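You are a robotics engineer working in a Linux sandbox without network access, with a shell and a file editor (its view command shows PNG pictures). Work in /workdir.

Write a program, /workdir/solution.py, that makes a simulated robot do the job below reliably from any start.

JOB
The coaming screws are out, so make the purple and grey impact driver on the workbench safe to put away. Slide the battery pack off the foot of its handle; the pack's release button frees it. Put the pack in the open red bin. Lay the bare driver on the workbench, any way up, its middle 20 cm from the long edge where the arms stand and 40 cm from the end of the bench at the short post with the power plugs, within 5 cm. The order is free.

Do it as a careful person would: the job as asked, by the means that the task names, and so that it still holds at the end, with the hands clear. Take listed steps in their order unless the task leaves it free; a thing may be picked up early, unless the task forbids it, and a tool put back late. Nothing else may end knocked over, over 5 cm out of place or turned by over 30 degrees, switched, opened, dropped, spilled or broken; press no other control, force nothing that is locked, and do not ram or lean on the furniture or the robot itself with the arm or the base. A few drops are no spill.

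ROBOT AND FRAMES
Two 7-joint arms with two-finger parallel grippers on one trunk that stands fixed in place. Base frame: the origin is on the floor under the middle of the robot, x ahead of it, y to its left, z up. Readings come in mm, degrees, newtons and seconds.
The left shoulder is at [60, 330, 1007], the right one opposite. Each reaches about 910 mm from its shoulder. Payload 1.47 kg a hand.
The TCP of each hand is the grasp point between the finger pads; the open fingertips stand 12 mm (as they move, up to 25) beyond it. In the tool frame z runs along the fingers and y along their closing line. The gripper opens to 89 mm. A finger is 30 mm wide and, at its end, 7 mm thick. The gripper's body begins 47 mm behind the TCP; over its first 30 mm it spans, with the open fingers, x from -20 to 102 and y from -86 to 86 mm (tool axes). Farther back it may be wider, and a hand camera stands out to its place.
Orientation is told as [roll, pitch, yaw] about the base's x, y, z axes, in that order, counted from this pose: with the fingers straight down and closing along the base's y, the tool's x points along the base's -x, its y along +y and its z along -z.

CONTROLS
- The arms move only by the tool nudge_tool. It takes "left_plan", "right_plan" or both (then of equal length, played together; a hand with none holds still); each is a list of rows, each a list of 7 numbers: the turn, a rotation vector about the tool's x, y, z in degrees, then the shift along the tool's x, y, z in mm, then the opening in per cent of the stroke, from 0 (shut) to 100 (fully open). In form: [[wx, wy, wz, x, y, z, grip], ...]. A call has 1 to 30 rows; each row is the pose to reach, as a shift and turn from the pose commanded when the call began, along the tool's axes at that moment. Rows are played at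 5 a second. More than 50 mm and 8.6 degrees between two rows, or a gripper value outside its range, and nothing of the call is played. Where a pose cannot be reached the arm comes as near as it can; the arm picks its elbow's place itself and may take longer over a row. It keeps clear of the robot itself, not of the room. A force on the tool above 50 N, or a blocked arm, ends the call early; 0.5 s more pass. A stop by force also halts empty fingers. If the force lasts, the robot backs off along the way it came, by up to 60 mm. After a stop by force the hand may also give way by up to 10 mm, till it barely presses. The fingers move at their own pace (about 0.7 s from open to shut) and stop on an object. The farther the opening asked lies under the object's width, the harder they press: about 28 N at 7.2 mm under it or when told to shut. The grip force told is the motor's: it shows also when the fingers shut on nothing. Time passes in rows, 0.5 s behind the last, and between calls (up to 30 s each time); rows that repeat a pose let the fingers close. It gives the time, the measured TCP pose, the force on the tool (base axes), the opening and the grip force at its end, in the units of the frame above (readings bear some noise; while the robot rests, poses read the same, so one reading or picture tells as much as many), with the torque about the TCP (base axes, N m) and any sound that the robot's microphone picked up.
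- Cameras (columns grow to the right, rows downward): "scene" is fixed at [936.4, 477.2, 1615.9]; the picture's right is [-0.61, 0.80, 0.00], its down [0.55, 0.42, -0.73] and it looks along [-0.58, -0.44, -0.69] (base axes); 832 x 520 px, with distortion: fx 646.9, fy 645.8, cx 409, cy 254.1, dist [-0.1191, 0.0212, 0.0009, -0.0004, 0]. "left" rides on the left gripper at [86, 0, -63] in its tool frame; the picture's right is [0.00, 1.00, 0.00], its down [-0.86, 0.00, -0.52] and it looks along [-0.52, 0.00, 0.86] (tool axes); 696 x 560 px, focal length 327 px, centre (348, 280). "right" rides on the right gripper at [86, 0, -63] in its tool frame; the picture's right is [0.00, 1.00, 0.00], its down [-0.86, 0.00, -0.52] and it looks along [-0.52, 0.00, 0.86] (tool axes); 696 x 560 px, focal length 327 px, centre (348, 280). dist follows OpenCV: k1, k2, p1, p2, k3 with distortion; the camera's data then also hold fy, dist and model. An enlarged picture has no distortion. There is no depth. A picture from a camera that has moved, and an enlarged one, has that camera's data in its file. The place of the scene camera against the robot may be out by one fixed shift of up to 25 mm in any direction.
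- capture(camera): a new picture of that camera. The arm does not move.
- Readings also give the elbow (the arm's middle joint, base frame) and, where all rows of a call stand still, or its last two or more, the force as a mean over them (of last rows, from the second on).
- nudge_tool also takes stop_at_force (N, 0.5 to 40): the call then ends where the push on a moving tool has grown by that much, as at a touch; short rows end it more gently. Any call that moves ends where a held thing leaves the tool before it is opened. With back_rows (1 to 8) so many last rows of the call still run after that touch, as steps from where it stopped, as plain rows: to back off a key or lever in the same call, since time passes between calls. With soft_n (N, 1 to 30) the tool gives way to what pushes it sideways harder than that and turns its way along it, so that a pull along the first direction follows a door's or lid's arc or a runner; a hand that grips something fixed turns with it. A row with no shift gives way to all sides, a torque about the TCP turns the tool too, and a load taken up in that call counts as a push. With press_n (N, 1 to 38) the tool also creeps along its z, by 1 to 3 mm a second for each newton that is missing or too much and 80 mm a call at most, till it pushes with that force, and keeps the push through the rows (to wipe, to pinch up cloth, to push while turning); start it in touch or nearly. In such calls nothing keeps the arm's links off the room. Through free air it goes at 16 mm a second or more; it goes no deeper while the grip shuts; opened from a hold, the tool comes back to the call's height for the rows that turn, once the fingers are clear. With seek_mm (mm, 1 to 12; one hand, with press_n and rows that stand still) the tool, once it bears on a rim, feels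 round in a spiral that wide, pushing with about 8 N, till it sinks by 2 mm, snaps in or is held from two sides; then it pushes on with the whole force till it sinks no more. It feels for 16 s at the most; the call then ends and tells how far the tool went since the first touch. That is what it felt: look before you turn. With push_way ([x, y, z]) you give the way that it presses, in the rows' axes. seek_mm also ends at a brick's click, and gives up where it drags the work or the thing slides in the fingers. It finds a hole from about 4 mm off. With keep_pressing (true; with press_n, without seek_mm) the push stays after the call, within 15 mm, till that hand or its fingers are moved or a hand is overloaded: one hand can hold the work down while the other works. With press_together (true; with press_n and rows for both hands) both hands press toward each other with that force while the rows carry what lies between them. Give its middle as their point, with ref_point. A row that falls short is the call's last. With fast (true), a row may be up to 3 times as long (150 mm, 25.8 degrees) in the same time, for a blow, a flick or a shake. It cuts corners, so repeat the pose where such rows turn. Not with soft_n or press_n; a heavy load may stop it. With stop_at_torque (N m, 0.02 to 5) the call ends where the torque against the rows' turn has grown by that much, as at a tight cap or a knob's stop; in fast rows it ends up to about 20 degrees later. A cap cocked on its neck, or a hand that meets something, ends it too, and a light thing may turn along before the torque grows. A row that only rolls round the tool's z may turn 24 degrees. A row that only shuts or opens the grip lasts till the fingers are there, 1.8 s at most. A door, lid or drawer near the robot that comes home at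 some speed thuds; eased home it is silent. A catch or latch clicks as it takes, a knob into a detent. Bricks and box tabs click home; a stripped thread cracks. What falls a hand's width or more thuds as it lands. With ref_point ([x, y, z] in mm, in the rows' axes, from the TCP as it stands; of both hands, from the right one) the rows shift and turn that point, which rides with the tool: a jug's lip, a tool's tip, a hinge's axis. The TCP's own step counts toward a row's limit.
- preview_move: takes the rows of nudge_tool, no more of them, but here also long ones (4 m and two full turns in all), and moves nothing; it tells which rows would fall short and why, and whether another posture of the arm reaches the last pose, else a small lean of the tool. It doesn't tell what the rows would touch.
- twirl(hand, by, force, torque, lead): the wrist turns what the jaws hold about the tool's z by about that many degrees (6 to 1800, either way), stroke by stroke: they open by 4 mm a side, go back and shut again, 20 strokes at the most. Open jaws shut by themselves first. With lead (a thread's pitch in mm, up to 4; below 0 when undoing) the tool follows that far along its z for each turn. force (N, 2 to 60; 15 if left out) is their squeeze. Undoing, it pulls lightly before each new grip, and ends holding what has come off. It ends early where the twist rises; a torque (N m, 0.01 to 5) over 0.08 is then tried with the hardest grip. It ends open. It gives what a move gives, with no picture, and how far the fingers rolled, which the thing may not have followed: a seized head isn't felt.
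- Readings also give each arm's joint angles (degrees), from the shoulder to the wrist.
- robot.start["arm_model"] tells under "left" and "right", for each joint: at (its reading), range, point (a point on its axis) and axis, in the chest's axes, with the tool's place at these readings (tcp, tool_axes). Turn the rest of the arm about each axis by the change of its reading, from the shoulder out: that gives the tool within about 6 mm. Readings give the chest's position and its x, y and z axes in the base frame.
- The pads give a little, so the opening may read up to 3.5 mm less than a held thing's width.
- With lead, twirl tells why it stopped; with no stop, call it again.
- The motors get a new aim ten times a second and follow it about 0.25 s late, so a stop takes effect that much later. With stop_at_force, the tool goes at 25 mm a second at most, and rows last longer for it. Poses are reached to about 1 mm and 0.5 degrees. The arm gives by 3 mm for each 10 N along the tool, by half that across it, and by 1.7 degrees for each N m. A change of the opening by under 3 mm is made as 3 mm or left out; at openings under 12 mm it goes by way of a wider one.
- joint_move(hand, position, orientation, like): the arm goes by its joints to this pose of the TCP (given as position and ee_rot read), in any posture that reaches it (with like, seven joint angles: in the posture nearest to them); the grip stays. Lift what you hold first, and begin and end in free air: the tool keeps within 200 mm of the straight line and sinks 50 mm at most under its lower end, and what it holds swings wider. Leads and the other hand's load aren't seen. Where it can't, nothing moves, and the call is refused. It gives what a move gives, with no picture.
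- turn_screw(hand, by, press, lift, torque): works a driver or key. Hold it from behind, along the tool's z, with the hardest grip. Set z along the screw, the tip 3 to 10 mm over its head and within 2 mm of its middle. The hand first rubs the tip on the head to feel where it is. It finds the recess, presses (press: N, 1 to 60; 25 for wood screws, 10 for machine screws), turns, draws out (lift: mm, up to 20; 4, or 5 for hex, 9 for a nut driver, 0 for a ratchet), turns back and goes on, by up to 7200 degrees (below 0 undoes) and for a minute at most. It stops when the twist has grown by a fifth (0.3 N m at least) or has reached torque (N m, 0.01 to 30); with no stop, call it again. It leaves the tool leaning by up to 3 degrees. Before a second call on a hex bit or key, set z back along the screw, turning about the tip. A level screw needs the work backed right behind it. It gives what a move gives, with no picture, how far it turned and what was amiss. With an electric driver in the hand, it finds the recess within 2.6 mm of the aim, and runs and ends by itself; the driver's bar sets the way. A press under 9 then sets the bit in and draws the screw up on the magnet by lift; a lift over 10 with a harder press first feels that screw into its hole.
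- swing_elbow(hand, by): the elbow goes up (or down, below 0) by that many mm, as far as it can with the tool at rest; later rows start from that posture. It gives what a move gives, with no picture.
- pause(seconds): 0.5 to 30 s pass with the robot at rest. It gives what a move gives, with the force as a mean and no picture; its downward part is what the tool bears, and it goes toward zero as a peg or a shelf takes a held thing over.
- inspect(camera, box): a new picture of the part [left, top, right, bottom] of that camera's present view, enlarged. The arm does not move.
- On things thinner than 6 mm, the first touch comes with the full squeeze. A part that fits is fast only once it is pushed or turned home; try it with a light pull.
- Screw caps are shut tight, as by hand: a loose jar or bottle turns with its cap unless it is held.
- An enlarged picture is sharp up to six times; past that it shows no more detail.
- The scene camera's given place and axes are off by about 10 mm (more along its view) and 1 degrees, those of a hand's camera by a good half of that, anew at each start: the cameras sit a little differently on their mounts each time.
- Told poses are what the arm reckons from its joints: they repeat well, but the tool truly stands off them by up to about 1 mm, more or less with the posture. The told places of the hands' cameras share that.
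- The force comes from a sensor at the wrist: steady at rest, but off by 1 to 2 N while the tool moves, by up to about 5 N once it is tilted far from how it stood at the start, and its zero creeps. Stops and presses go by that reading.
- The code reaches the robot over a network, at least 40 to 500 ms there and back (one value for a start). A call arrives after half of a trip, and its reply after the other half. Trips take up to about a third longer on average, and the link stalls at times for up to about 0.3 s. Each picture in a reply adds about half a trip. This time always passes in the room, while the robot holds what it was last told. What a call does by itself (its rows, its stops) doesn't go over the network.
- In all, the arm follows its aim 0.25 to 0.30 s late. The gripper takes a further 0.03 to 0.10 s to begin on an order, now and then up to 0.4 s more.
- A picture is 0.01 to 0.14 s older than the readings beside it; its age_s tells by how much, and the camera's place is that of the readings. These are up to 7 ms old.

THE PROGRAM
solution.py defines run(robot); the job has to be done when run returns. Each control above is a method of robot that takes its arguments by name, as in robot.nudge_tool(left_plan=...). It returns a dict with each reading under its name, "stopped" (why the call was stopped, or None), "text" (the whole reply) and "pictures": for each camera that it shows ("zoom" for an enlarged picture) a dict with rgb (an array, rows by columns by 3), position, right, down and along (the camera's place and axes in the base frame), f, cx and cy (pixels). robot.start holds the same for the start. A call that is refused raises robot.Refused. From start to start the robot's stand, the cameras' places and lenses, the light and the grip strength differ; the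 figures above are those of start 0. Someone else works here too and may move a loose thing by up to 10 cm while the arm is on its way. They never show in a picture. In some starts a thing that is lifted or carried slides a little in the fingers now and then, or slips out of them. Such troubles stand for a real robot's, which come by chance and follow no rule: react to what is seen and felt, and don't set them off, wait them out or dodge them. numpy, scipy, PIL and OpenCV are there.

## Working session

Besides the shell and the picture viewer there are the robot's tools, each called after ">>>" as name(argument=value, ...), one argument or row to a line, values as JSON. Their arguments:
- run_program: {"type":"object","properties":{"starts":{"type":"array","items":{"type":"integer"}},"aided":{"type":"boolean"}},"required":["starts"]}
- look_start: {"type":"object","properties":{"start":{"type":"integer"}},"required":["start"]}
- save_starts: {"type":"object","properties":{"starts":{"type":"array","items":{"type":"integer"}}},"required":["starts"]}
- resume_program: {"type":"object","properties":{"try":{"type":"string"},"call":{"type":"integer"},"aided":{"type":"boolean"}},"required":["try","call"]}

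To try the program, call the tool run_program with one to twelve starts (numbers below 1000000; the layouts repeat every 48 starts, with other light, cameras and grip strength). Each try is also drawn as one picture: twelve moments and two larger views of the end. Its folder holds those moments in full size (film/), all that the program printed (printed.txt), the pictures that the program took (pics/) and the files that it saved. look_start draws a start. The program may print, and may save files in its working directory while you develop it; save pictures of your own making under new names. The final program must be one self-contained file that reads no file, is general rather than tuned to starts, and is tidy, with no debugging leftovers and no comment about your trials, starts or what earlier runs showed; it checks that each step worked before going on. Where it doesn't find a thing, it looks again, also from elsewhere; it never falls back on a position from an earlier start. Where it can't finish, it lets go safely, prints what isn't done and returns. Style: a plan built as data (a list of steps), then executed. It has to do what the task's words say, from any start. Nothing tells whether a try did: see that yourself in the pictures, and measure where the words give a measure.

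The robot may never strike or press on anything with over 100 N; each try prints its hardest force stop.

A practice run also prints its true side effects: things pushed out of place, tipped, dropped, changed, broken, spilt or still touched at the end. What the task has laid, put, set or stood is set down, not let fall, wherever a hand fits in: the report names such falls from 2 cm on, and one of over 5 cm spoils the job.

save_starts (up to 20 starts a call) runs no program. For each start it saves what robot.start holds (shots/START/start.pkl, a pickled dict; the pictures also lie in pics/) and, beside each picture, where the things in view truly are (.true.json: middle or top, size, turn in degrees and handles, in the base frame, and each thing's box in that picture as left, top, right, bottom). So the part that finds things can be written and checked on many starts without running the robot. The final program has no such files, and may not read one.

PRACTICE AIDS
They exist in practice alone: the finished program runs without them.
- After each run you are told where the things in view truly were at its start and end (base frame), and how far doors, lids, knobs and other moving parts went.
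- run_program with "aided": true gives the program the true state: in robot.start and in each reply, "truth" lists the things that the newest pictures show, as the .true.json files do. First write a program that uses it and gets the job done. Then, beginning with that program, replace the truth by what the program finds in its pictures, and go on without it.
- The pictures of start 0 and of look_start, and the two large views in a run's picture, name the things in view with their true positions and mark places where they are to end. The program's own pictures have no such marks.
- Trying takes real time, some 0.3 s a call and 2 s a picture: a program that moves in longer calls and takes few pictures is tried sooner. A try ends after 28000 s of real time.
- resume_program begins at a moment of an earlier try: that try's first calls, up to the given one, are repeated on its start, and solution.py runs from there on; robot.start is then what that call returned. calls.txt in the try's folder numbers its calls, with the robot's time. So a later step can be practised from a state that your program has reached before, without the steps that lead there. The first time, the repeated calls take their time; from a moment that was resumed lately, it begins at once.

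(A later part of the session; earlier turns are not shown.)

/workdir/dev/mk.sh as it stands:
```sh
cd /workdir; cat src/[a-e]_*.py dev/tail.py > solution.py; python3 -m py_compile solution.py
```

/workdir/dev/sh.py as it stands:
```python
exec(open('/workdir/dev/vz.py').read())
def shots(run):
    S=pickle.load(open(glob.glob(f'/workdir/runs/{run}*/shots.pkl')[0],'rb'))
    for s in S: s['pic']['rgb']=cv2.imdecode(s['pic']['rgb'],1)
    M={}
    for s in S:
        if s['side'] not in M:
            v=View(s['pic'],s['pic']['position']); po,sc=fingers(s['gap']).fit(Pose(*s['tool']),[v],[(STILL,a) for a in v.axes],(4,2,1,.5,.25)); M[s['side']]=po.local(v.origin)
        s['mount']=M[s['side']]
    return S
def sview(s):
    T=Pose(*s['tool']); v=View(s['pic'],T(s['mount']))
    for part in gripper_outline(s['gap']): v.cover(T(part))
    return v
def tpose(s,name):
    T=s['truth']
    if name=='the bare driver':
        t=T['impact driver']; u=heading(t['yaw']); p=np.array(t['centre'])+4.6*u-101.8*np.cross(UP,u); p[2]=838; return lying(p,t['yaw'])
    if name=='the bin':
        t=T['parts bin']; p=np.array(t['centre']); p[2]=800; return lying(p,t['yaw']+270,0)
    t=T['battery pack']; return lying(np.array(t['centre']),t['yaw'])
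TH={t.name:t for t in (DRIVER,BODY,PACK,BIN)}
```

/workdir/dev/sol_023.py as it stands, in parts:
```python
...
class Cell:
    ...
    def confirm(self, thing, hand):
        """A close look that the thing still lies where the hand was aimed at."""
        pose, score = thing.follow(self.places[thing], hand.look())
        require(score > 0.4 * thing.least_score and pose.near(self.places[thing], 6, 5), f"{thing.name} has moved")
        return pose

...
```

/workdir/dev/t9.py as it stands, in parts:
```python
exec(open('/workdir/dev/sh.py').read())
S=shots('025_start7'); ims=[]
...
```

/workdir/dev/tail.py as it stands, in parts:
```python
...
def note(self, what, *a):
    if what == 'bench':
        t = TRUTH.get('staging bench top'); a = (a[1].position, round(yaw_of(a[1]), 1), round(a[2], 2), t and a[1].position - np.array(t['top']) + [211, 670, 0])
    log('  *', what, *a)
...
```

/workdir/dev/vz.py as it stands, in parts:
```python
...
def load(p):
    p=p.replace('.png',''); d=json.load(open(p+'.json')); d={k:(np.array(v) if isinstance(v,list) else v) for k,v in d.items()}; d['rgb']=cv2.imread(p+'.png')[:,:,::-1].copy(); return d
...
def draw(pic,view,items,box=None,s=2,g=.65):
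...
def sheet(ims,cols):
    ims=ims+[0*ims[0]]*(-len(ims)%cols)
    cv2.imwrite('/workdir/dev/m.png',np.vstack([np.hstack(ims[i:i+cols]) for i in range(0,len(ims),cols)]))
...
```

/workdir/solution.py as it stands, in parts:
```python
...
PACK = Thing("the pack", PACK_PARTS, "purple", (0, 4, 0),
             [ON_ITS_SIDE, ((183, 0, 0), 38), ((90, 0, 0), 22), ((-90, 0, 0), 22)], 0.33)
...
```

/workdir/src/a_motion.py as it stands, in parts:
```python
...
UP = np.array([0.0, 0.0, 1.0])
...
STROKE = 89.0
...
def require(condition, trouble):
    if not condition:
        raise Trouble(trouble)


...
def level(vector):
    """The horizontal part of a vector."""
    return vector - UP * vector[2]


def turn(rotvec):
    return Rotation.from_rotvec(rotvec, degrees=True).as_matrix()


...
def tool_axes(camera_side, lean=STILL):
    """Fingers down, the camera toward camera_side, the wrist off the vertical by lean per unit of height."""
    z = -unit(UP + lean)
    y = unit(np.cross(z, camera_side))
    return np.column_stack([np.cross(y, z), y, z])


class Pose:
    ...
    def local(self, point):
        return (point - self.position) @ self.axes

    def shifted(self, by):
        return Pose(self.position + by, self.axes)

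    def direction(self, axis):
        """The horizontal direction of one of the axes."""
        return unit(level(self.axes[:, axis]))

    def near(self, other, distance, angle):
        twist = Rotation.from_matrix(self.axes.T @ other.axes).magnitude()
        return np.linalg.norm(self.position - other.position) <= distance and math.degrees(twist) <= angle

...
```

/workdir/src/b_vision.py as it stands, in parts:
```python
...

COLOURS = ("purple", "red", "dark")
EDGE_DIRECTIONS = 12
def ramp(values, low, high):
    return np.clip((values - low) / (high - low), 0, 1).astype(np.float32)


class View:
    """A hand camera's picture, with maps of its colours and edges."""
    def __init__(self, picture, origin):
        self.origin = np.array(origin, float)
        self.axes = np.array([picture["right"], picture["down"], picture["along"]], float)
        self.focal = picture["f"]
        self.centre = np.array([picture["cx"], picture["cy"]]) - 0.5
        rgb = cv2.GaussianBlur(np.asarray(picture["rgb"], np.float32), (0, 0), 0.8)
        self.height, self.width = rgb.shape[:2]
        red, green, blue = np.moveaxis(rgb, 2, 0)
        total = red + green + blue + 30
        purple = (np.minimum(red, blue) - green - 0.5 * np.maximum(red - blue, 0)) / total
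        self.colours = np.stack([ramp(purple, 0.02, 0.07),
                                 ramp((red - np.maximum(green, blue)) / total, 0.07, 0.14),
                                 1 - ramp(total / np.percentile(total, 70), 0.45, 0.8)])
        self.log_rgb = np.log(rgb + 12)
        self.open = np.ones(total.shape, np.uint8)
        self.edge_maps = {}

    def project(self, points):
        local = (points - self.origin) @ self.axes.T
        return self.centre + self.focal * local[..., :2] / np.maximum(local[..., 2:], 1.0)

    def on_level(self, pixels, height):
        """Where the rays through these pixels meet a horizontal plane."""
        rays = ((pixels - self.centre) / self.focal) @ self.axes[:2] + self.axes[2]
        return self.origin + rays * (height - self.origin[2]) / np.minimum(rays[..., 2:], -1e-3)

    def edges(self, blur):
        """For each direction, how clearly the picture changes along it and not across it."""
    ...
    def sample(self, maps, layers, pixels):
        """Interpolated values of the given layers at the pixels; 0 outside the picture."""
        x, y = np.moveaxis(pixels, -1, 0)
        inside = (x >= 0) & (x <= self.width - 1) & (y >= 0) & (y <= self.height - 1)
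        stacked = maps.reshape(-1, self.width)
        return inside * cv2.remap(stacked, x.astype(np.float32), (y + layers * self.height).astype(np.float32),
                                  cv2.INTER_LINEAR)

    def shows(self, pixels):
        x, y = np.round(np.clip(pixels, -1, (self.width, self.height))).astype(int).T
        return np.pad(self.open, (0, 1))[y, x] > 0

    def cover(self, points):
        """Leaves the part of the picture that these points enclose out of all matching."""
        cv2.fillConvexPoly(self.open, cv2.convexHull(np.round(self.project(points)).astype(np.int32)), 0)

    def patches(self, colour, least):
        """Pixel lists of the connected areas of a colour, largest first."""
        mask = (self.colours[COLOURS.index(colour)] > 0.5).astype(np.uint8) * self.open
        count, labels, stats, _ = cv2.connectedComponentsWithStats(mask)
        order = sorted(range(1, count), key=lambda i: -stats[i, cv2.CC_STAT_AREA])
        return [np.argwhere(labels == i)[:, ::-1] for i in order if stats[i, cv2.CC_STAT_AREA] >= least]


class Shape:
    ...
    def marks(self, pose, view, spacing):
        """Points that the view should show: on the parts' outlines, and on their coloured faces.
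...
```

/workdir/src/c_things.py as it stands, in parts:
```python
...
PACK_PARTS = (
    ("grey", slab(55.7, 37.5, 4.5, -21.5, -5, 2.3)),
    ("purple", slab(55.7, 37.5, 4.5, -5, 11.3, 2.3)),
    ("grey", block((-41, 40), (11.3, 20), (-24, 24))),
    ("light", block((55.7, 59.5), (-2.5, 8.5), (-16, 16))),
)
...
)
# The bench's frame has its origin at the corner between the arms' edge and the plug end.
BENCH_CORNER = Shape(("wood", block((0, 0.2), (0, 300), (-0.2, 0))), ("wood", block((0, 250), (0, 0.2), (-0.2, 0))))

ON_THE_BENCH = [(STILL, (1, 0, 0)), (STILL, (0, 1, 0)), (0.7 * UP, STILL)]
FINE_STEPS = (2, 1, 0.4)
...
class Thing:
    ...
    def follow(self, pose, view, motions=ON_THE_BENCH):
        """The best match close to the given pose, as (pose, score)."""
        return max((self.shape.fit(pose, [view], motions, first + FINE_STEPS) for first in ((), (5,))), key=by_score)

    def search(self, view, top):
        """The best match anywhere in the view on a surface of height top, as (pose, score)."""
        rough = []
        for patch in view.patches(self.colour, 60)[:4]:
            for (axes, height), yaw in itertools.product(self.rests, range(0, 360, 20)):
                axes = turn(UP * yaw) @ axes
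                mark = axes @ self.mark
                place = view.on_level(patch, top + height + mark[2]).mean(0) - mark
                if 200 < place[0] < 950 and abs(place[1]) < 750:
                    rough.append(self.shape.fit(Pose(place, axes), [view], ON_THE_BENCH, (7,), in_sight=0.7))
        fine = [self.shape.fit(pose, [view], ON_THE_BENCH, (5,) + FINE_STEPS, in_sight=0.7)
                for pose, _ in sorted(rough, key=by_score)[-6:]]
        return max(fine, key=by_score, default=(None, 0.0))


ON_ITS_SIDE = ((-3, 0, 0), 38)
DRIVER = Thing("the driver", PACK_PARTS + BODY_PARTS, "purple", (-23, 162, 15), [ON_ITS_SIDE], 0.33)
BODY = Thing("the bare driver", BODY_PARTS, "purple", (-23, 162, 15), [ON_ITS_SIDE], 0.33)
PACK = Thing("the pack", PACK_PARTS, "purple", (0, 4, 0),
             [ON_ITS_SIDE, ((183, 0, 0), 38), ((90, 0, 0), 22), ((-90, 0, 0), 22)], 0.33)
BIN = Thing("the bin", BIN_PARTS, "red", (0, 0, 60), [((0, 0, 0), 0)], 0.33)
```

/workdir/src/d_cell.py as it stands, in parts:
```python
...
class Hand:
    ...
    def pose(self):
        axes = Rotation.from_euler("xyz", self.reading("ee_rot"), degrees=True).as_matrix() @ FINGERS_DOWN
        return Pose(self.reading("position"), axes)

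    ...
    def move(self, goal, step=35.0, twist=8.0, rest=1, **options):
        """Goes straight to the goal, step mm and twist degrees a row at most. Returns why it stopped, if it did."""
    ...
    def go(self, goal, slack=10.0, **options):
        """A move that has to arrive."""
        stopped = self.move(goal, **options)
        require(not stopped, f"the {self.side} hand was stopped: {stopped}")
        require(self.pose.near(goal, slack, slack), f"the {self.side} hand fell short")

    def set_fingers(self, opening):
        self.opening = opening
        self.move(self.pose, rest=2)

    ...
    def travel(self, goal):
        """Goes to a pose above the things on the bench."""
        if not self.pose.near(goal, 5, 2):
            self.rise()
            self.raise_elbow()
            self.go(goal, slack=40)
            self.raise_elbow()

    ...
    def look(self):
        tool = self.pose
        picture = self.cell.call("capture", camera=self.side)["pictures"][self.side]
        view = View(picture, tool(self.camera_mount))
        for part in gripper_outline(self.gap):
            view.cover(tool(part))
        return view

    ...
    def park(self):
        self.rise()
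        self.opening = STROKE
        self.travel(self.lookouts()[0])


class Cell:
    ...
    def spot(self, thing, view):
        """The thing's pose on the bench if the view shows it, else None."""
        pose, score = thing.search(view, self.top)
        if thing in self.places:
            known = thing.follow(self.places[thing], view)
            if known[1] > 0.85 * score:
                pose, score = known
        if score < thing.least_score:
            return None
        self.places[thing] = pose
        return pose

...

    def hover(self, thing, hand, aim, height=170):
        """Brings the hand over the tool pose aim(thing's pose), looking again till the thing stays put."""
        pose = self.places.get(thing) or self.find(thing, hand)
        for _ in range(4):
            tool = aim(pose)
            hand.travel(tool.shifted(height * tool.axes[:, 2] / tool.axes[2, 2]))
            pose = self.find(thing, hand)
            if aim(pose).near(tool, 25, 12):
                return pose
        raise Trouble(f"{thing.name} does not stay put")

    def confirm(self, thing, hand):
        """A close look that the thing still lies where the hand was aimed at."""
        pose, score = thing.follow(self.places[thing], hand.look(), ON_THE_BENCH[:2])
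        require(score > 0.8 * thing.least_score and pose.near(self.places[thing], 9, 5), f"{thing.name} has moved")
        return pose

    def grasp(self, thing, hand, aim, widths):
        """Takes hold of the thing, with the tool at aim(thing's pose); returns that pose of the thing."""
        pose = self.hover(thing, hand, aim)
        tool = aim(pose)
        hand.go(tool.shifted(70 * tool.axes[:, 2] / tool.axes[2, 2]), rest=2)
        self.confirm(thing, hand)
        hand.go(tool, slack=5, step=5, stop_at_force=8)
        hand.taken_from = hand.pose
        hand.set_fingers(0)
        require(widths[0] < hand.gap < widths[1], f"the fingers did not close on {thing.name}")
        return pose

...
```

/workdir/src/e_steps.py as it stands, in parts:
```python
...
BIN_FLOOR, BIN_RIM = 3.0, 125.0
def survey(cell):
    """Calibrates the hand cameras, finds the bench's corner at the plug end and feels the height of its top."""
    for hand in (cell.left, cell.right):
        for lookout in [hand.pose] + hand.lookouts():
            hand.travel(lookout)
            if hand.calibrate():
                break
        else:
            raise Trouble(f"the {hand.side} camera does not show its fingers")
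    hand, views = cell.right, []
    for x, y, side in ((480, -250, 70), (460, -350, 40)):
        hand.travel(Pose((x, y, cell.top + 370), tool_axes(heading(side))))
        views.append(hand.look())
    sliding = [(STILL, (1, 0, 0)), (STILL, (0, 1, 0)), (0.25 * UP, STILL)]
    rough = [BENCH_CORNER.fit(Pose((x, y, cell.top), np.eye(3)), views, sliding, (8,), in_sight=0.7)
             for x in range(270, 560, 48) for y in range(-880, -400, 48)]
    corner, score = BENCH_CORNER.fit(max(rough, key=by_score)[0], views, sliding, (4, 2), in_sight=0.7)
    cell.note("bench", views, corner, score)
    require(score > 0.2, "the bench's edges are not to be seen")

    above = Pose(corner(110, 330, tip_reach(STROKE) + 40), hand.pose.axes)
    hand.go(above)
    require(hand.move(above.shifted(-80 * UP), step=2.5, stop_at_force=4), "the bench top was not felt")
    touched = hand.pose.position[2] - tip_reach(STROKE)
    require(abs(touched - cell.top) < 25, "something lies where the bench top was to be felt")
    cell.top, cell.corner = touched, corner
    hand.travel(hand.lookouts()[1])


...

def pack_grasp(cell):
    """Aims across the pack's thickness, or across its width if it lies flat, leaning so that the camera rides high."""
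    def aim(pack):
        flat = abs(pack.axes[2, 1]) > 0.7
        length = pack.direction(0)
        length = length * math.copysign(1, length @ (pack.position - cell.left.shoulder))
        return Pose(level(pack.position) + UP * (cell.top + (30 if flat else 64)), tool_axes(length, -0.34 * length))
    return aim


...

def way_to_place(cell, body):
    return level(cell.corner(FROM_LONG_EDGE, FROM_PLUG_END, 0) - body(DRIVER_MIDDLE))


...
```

View /workdir/dev/m.png

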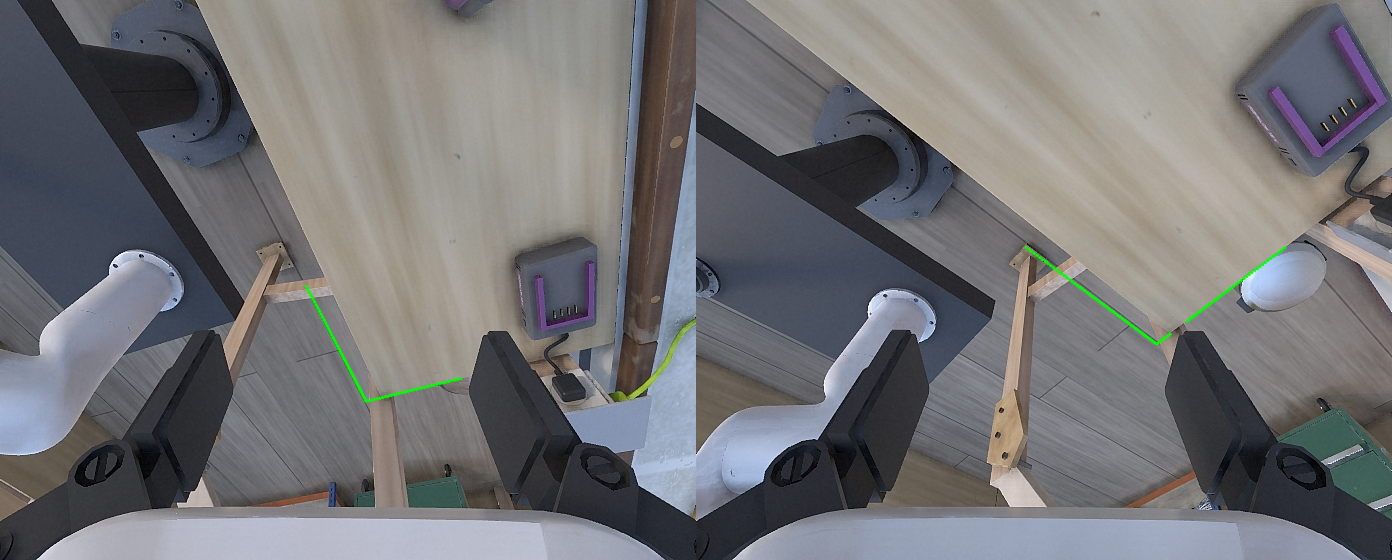

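```bash
cd /workdir && python - <<'E'
p='src/b_vision.py'; s=open(p).read()
s=s.replace('COLOURS = ("purple", "red", "dark")','COLOURS = ("purple", "red", "dark", "grey")')
s=s.replace('''        purple = (np.minimum(red, blue) - green - 0.5 * np.maximum(red - blue, 0)) / total
        self.colours = np.stack([ramp(purple, 0.02, 0.07),
                                 ramp((red - np.maximum(green, blue)) / total, 0.07, 0.14),
                                 1 - ramp(total / np.percentile(total, 70), 0.45, 0.8)])
''','''        purple = ramp((np.minimum(red, blue) - green - 0.5 * np.maximum(red - blue, 0)) / total, 0.02, 0.07)
        reddish = ramp((red - np.maximum(green, blue)) / total, 0.07, 0.14)
        dark = 1 - ramp(total / np.percentile(total, 70), 0.45, 0.8)
        yellow = (red + green - 2 * blue) / total
        grey = np.maximum(dark, ramp(np.percentile(yellow, 70) - yellow, 0.03, 0.09)) * (1 - purple) * (1 - reddish)
        self.colours = np.stack([purple, reddish, dark, grey])
''')
s=s.replace('''        x, y = np.round(np.clip(pixels, -1, (self.width, self.height))).astype(int).T
''','''        x, y = np.moveaxis(np.round(np.clip(pixels, -1, (self.width, self.height))).astype(int), -1, 0)
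''')
s=s.replace('''    def cover(self, points):''','''    def wood_step(self, lines, inward):
        """For each line of points, how much lighter and warmer it is on its inward side than on the other."""
        wood = cv2.GaussianBlur(self.log_rgb @ np.float32([1, 1, -1]), (0, 0), 2)
        inside, outside = self.project(lines + 5 * inward), self.project(lines - 5 * inward)
        step = np.clip(self.sample(wood, 0, inside) - self.sample(wood, 0, outside), -0.6, 0.6)
        return (step * self.shows(inside) * self.shows(outside)).mean(1)

    def cover(self, points):''')
open(p,'w').write(s)
p='src/c_things.py'; s=open(p).read()
a=s.index("# The bench's frame"); b=s.index("ON_THE_BENCH =")
s=s[:a]+"\n"+s[b:]
s+='''

def bench_edge(views, poses, line, inward):
    """Of the poses, the one in which a line of points lies best on an edge of the bench top."""
    lines = np.array([pose(line) for pose in poses])
    steps = np.mean([view.wood_step(lines, poses[len(poses) // 2].axes @ inward) for view in views], 0)
    require(steps.max() > 0.1, "the bench's edges are not to be seen")
    return poses[steps.argmax()]


def bench_corner(views, top):
    """The bench's frame: its origin is the corner at the plug end, and y runs along the arms' edge."""
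    poses = [Pose((x, -330, top), turn(UP * yaw)) for x in range(270, 560, 2) for yaw in np.arange(-8, 8.1, 0.5)]
    edge = bench_edge(views, poses, [(0, y, 0) for y in range(-160, 160, 8)], (1, 0, 0))
    poses = [Pose(edge(0, y, 0), edge.axes) for y in range(-560, -80, 2)]
    return bench_edge(views, poses, [(x, 0, 0) for x in range(20, 220, 5)], (0, 1, 0))
'''
open(p,'w').write(s)
p='src/e_steps.py'; s=open(p).read()
a=s.index("    sliding = ["); b=s.index("    above = Pose(")
s=s[:a]+'''    corner = bench_corner(views, cell.top)
    cell.note("bench", views, corner, 0)
'''+s[b:]
s=s.replace("((480, -250, 70), (460, -350, 40))","((520, -260, 65), (460, -350, 40))")
open(p,'w').write(s)
E
cat > dev/t10.py <<'E'
exec(open('/workdir/dev/sh.py').read().replace("c_things","c_things"))
import sys
_w=View.wood_step
def w(self,l,i):
    r=_w(self,l,i); W.append(r); return r
View.wood_step=w
for r in sys.argv[1:]:
    S=shots(r); W=[]; t=S[-1]['truth']['staging bench top']['top']
    c=bench_corner([sview(S[2]),sview(S[3])],800)
    e=(W[2]+W[3])/2; l=((W[0]+W[1])/2).reshape(-1,33).max(1)
    sec=lambda a:max(a[:max(1,a.argmax()-8)].max(),a[a.argmax()+8:].max())
    print(r,c(200,400,0)-np.array(t)+[16,280,0],round(math.degrees(math.atan2(c.axes[1,0],c.axes[0,0])),1),'long %.2f/%.2f end %.2f/%.2f'%(l.max(),sec(l),e.max(),sec(e)))
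E
python dev/t10.py 023 024 025_start0 025_start2 025_start4 025_start7
cat > dev/t11.py <<'E'
exec(open('/workdir/dev/sh.py').read())
import sys
from multiprocessing import Pool
cv2.setNumThreads(1)
def job(r):
    out=[];seen=set()
    for k,s in enumerate(shots(r)):
        key=(s['side'],tuple((s['tool'][0]/25).round()),tuple(s['truth'].get('battery pack',{}).get('centre',[0])))
        if key in seen or k<2 or 'battery pack' not in s['truth'] or s['tool'][0][2]<950: continue
        seen.add(key); v=sview(s)
        for nm in ('the driver','the bare driver','the pack'):
            po,sc=TH[nm].search(v,800)
            if po is None: continue
            T=tpose(s,nm if nm!='the driver' else 'the bare driver'); e=np.linalg.norm(level(po.position-T.position))
            joined=np.linalg.norm(tpose(s,'the bare driver').position-tpose(s,'the pack').position)<10
            out.append((r,k,nm,joined,sc,e,po.position.round(),np.linalg.norm(T.position-v.origin)))
    return out
if __name__=='__main__':
    R=sum(Pool(2).map(job,sys.argv[1:]),[]); pickle.dump(R,open('/workdir/dev/t11.pkl','wb'))
    for nm in ('the driver','the bare driver','the pack'):
        G=sorted((x for x in R if x[2]==nm and x[5]<12 and (x[3] or nm!='the driver')),key=lambda x:x[4]); B=sorted((x for x in R if x[2]==nm and x[5]>=12),key=lambda x:-x[4])
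        print(nm,'true',len(G),np.percentile([x[4] for x in G],[0,10,50,100])*100,'err',np.percentile([x[5] for x in G],[50,90,100]))
        print('  low',[(x[0][-3:],x[1],round(x[4],2)) for x in G[:5]])
        print('  false',len(B),[(x[0][-3:],x[1],round(x[4],2),round(x[5]),int(x[6][2])) for x in B[:12]])
E
time OMP_NUM_THREADS=1 python dev/t11.py 023 024 025_start0 025_start2 025_start4 025_start7
```

```text
023 [ 0. -6.  0.] 0.0 long 0.46/0.13 end 0.30/0.01
024 [1.3 3.7 0. ] 0.5 long 0.40/0.15 end 0.22/0.02
025_start0 [-1.1 -0.3  0. ] 0.5 long 0.48/0.17 end 0.28/0.02
025_start2 [-1.7 -1.7  0. ] -0.5 long 0.45/0.16 end 0.21/0.02
025_start4 [ 2. -4.  0.] 0.0 long 0.45/0.15 end 0.29/0.02
025_start7 [ 2.2 -7.7  0. ] -0.5 long 0.43/0.15 end 0.17/0.01
the driver true 26 [18.4 48.8 57.4 62.7] err [2.4 6.8 7.2]
  low [('rt4', 9, 0.18), ('024', 4, 0.47), ('rt7', 4, 0.47), ('rt2', 4, 0.5), ('023', 4, 0.53)]
  false 29 [('rt0', 27, 0.32, 487, 838), ('rt2', 27, 0.28, 411, 838), ('rt0', 3, 0.28, 617, 838), ('rt0', 2, 0.27, 628, 838), ('024', 30, 0.27, 396, 838), ('rt7', 2, 0.27, 544, 838), ('024', 3, 0.27, 616, 838), ('rt7', 3, 0.26, 623, 838), ('023', 26, 0.26, 439, 838), ('rt0', 28, 0.26, 468, 838), ('rt4', 2, 0.26, 638, 838), ('023', 2, 0.26, 634, 838)]
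the bare driver true 63 [24.3 54.3 59.3 62.3] err [2.2 4.6 9. ]
  low [('rt4', 9, 0.24), ('rt7', 4, 0.4), ('024', 4, 0.43), ('023', 28, 0.45), ('rt7', 30, 0.53)]
  false 30 [('rt0', 27, 0.36, 538, 838), ('023', 26, 0.33, 483, 838), ('024', 30, 0.32, 355, 838), ('rt2', 4, 0.32, 142, 838), ('rt7', 2, 0.3, 314, 838), ('rt2', 27, 0.3, 293, 838), ('rt2', 2, 0.29, 313, 838), ('rt0', 2, 0.29, 443, 838), ('024', 2, 0.29, 310, 838), ('rt4', 2, 0.29, 317, 838), ('rt7', 36, 0.29, 431, 838), ('rt7', 3, 0.29, 340, 838)]
the pack true 51 [44.2 50.7 57.9 67. ] err [ 2.1  9.9 11.5]
  low [('024', 4, 0.44), ('rt0', 4, 0.48), ('023', 6, 0.5), ('rt0', 6, 0.5), ('024', 6, 0.51)]
  false 42 [('024', 12, 0.56, 15, 838), ('024', 14, 0.56, 15, 838), ('024', 2, 0.53, 417, 822), ('rt0', 3, 0.52, 433, 822), ('rt0', 2, 0.52, 422, 822), ('024', 3, 0.52, 417, 822), ('024', 5, 0.51, 433, 822), ('rt4', 4, 0.51, 17, 838), ('rt7', 36, 0.51, 41, 822), ('rt2', 3, 0.5, 422, 822), ('rt2', 2, 0.5, 424, 822), ('rt7', 3, 0.5, 425, 822)]
real	2m22.142s
user	4m22.798s
sys	0m1.801s
```

```bash
cd /workdir && cat > dev/t12.py <<'E'
exec(open('/workdir/dev/sh.py').read())
R=pickle.load(open('/workdir/dev/t11.pkl','rb'))
B=sorted((x for x in R if x[2]=='the pack' and 12<=x[5]<330),key=lambda x:-x[4])
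print([(x[0][-3:],x[1],round(x[4],2),round(x[5]),int(x[6][2])) for x in B])
ims=[];C={}
for r,k in [('024',2),('024',12),('025_start7',32)]+[(x[0],x[1]) for x in B if x[5]>60][:3]:
    S=C.setdefault(r,shots(r)); s=S[k]; v=sview(s); po,sc=PACK.search(v,800)
    if po is None: po,sc=PACK.follow(Pose(s['truth']['battery pack']['centre'],turn(UP*s['truth']['battery pack']['yaw'])@turn([-90,0,0])),v)
    (P,L,_),(Q,M,_)=PACK.shape.marks(po,v,4)
    col=v.sample(v.colours,M[None],v.project(Q)[None])[0]
    print(r,k,round(sc,2),'edge %.2f'%v.sample(v.edges(.7),L[None],v.project(P)[None]).mean(),[(COLOURS[int(c)],int((M==c).sum()),round(float(col[M==c].mean()),2)) for c in set(M)])
    ims.append(draw(s['pic'],v,[(PACK.shape,po)],box='auto',s=2)(260,220))
sheet(ims,3)
E
python dev/t12.py
```

```text
[('024', 12, 0.56, 15, 838), ('024', 14, 0.56, 15, 838), ('rt4', 4, 0.51, 17, 838), ('rt7', 36, 0.51, 41, 822), ('024', 30, 0.46, 144, 838), ('rt2', 27, 0.45, 183, 822), ('rt4', 27, 0.44, 180, 838), ('023', 26, 0.43, 128, 838), ('rt7', 30, 0.42, 152, 822), ('rt0', 27, 0.41, 215, 822), ('rt4', 9, 0.38, 157, 822), ('024', 9, 0.28, 167, 822), ('rt2', 9, 0.28, 168, 822), ('rt7', 9, 0.25, 164, 822), ('rt2', 23, 0.19, 16, 822), ('rt7', 23, 0.16, 18, 822)]
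024 2 0.53 edge 0.42 [('purple', 7, 0.0), ('grey', 62, 0.97)]
024 12 0.56 edge 0.44 [('purple', 20, 1.0), ('grey', 97, 0.93)]
025_start7 32 0.61 edge 0.48 [('grey', 128, 1.0)]
024 30 0.46 edge 0.37 [('purple', 66, 0.74), ('grey', 85, 0.63)]
025_start2 27 0.45 edge 0.44 [('purple', 6, 0.33), ('grey', 54, 0.77)]
025_start4 27 0.44 edge 0.36 [('purple', 69, 0.64), ('grey', 98, 0.69)]
```

View /workdir/dev/m.png

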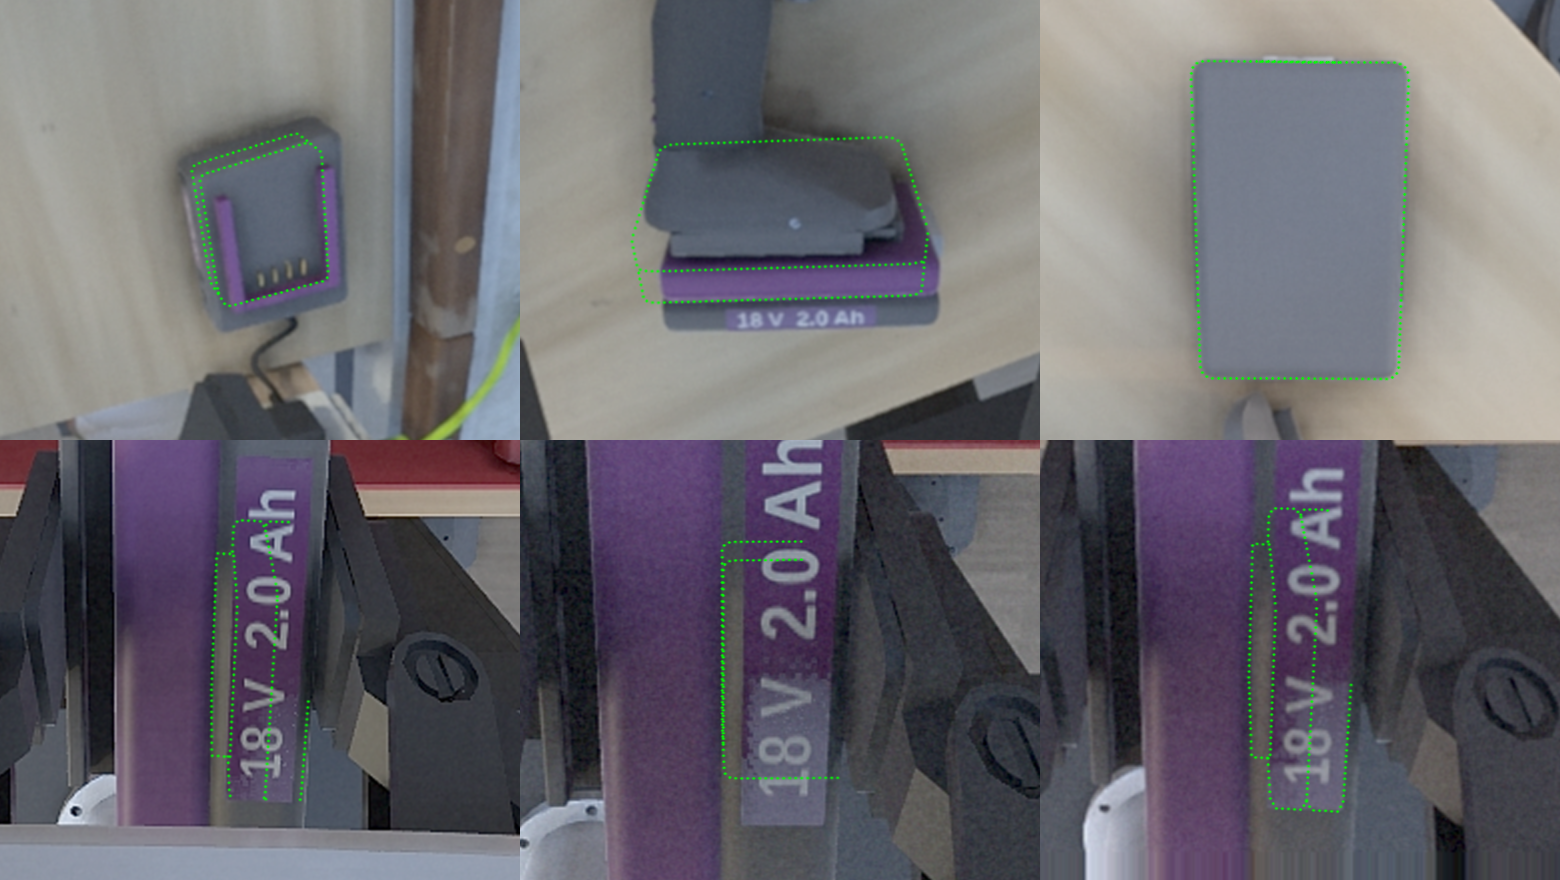

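```bash
cd /workdir && python - <<'E'
p='src/c_things.py'; s=open(p).read()
s=s.replace("steps.max() > 0.1,","steps.max() > 0.07,")
s=s.replace('''    def search(self, view, top):
        """The best match anywhere in the view on a surface of height top, as (pose, score)."""
''','''    def search(self, view, top, around=None):
        """The best match on a surface of height top, as (pose, score); look-alikes far from around don't count."""
''').replace('''                if 200 < place[0] < 950 and abs(place[1]) < 750:
''','''                within_reach = 200 < place[0] < 950 and abs(place[1]) < 750
                if within_reach and (around is None or np.linalg.norm(level(place - around.position)) < 260):
''')
s=s.replace("[ON_ITS_SIDE], 0.33)","[ON_ITS_SIDE], 0.42)").replace("22)], 0.33)","22)], 0.47)").replace("[((0, 0, 0), 0)], 0.33)","[((0, 0, 0), 0)], 0.35)")
open(p,'w').write(s)
p='src/d_cell.py'; s=open(p).read()
s=s.replace('''        pose, score = thing.search(view, self.top)
        if thing in self.places:
            known = thing.follow(self.places[thing], view)
            if known[1] > 0.85 * score:
                pose, score = known
''','''        last = self.places.get(thing)
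        pose, score = thing.search(view, self.top, last)
        if last:
            close_by = thing.follow(last, view)
            if close_by[1] > 0.9 * score:
                pose, score = close_by
''')
s=s.replace('''    def hover(self, thing, hand, aim, height=170):
        """Brings the hand over the tool pose aim(thing's pose), looking again till the thing stays put."""
''','''    def hover(self, thing, hand, aim, back=170):
        """Brings the hand to just short of the tool pose aim(thing's pose), looking again till the thing stays put."""
''').replace("hand.travel(tool.shifted(height * tool.axes[:, 2] / tool.axes[2, 2]))","hand.travel(tool.shifted(-back * tool.axes[:, 2]))")
s=s.replace("hand.go(tool.shifted(70 * tool.axes[:, 2] / tool.axes[2, 2]), rest=2)","hand.go(tool.shifted(-72 * tool.axes[:, 2]), rest=2)")
s=s.replace("thing.follow(self.places[thing], hand.look(), ON_THE_BENCH[:2])\n        require(score > 0.8 * thing.least_score and pose.near(self.places[thing], 9, 5)","thing.follow(self.places[thing], hand.look())\n        require(score > thing.least_score and pose.near(self.places[thing], 7, 3)")
open(p,'w').write(s)
p='src/e_steps.py'; s=open(p).read()
a=s.index("def pack_grasp"); b=s.index("def way_to_place")
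s=s[:a]+'''def pack_grasp(hand):
    """Aims across the top of the pack, leaning so that the camera rides high."""
    def aim(pack):
        length = pack.direction(0)
        length = length * math.copysign(1, length @ (pack.position - hand.shoulder))
        highest = pack(np.vstack([corners for _, corners in PACK_PARTS[:2]]))[:, 2].max()
        depth = 2 if abs(pack.axes[2, 1]) > 0.7 else 12
        return Pose(level(pack.position) + UP * (highest - depth), tool_axes(length, -0.34 * length))
    return aim


def over_bin(height):
    """Aims over the bin's middle, with the fingers closing along its length and the camera clear of its rim."""
    def aim(box):
        across = box.direction(1) * math.copysign(1, box.axes[0, 1])
        return Pose(box(0, 0, height), tool_axes(across, -0.34 * across))
    return aim


def stow_pack(cell):
    """Stands the pack across the bin, where the leaning hand clears the walls."""
    hand = cell.left
    cell.right.park()
    pack = cell.grasp(PACK, hand, pack_grasp(hand), (28, 82))
    held_at = hand.pose.position[2] - cell.top
    try:
        hand.go(hand.pose.shifted(UP * (BIN_RIM + 35)), step=15)
        cell.note("weight", hand.force, hand.gap)
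        box = cell.hover(BIN, hand, over_bin(held_at + BIN_RIM + 35), back=0)
        hand.go(over_bin(held_at + BIN_RIM + 20)(box), step=10)
        require(hand.holding, "the pack has left the fingers")
        floor = over_bin(held_at + BIN_FLOOR)(box)
        if not hand.move(floor.shifted(14 * UP), step=5, rest=0, stop_at_force=8):
            hand.move(floor.shifted(-8 * UP), step=2, stop_at_force=6)
        cell.note("down", hand.pose.position - floor.position, hand.force)
        require(hand.pose.near(floor, 45, 10), "the pack does not go down into the bin")
    finally:
        cell.places[PACK] = pack.shifted(level(hand.pose.position - pack.position))
    hand.set_fingers(min(STROKE, hand.gap + 22))
    hand.go(hand.pose.shifted(130 * UP), step=15)
    hand.opening = STROKE


def pack_in_bin(cell):
    """Looks down into the bin for the pack's purple band."""
    box = cell.hover(BIN, cell.left, over_bin(80), back=190)
    view = cell.left.look()
    places = [box.local(view.on_level(patch, cell.top + 45).mean(0)) for patch in view.patches("purple", 200)]
    cell.note("purple", [(len(p), q.round()) for p, q in zip(view.patches("purple", 200), places)])
    return any(abs(along) < 110 and abs(across) < 70 for along, across, _ in places)


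'''+s[b:]
open(p,'w').write(s)
E
cat > dev/t13.py <<'E'
exec(open('/workdir/dev/sh.py').read())
import sys
ims=[]
for r in sys.argv[1:]:
    S=shots(r)
    for k,s in enumerate(S):
        if s['tool'][0][2]<950 and s['uses']:
            kind,nm,po,_=s['uses'][-1]; T=tpose(s,nm); p0=Pose(*po); v=sview(s); out=[]
            for d,y in (((0,0,0),0),((3,-3,0),1.5),((20,10,0),0),((-40,30,0),10),((60,-70,0),0)):
                q,sc=TH[nm].follow(Pose(p0.position+d,turn(UP*y)@p0.axes),v); e=T.local(q.position)
                out.append(f'{sc:.2f}({e[0]:.1f},{e[1]:.1f})' if len(out)<2 else f'{sc:.2f}')
            print(r[-3:],k,nm[4:],' '.join(out),'yaw %.1f'%((math.degrees(math.atan2(*TH[nm].follow(p0,v)[0].axes[1::-1,0])-math.atan2(*T.axes[1::-1,0]))+90)%180-90))
    s=[s for s in S if s['side']=='left'][-1]; ims.append(np.uint8(255*(s['pic']['rgb'][:,:,::-1]/255.)**.7)[::1,::1])
sheet([cv2.resize(i,None,fx=.7,fy=.7,interpolation=cv2.INTER_AREA) for i in ims],3)
E
python dev/t13.py 024 025_start0 025_start7; sh dev/mk.sh
```

```text
024 8 driver 0.56(1.5,1.0) 0.57(0.9,1.0) 0.56 0.26 0.18 yaw 0.6
024 11 driver 0.60(-0.4,1.1) 0.59(-0.1,1.3) 0.60 0.29 0.10 yaw -0.1
024 15 bare driver 0.58(1.6,1.4) 0.58(1.8,1.1) 0.58 0.25 0.21 yaw 0.4
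024 19 bare driver 0.57(2.0,1.2) 0.58(1.8,1.5) 0.57 0.26 0.21 yaw 0.6
024 29 pack 0.62(2.1,0.2) 0.62(2.1,0.2) 0.56 0.18 0.07 yaw -0.7
024 35 bare driver 0.55(1.0,1.5) 0.55(1.1,1.3) 0.55 0.30 0.21 yaw 0.1
rt0 8 driver 0.57(-0.0,0.3) 0.57(0.1,0.1) 0.57 0.28 0.21 yaw 0.2
rt0 11 driver 0.57(0.6,0.6) 0.57(0.6,0.6) 0.57 0.36 0.13 yaw -0.1
rt0 16 bare driver 0.60(1.2,1.0) 0.60(1.4,1.2) 0.60 0.24 0.24 yaw 0.2
rt0 26 pack 0.63(0.6,0.4) 0.63(0.6,0.4) 0.63 0.19 0.07 yaw -0.6
rt0 32 bare driver 0.59(1.1,0.4) 0.58(1.5,0.4) 0.53 0.29 0.25 yaw -0.2
rt7 8 driver 0.59(0.6,0.4) 0.59(0.6,0.4) 0.59 0.29 0.20 yaw 0.1
rt7 11 driver 0.58(1.3,-0.4) 0.59(1.0,-0.6) 0.58 0.35 0.14 yaw -0.7
rt7 16 bare driver 0.62(0.8,-0.4) 0.63(0.8,-0.4) 0.62 0.29 0.24 yaw 0.1
rt7 26 pack 0.63(1.0,0.1) 0.63(0.7,0.4) 0.63 0.15 0.09 yaw -0.0
rt7 35 pack 0.65(1.6,-0.6) 0.65(1.6,-0.6) 0.65 0.28 0.16 yaw -0.3
rt7 41 bare driver 0.62(-0.7,-0.9) 0.62(0.3,-1.1) 0.62 0.23 0.21 yaw -0.5
```

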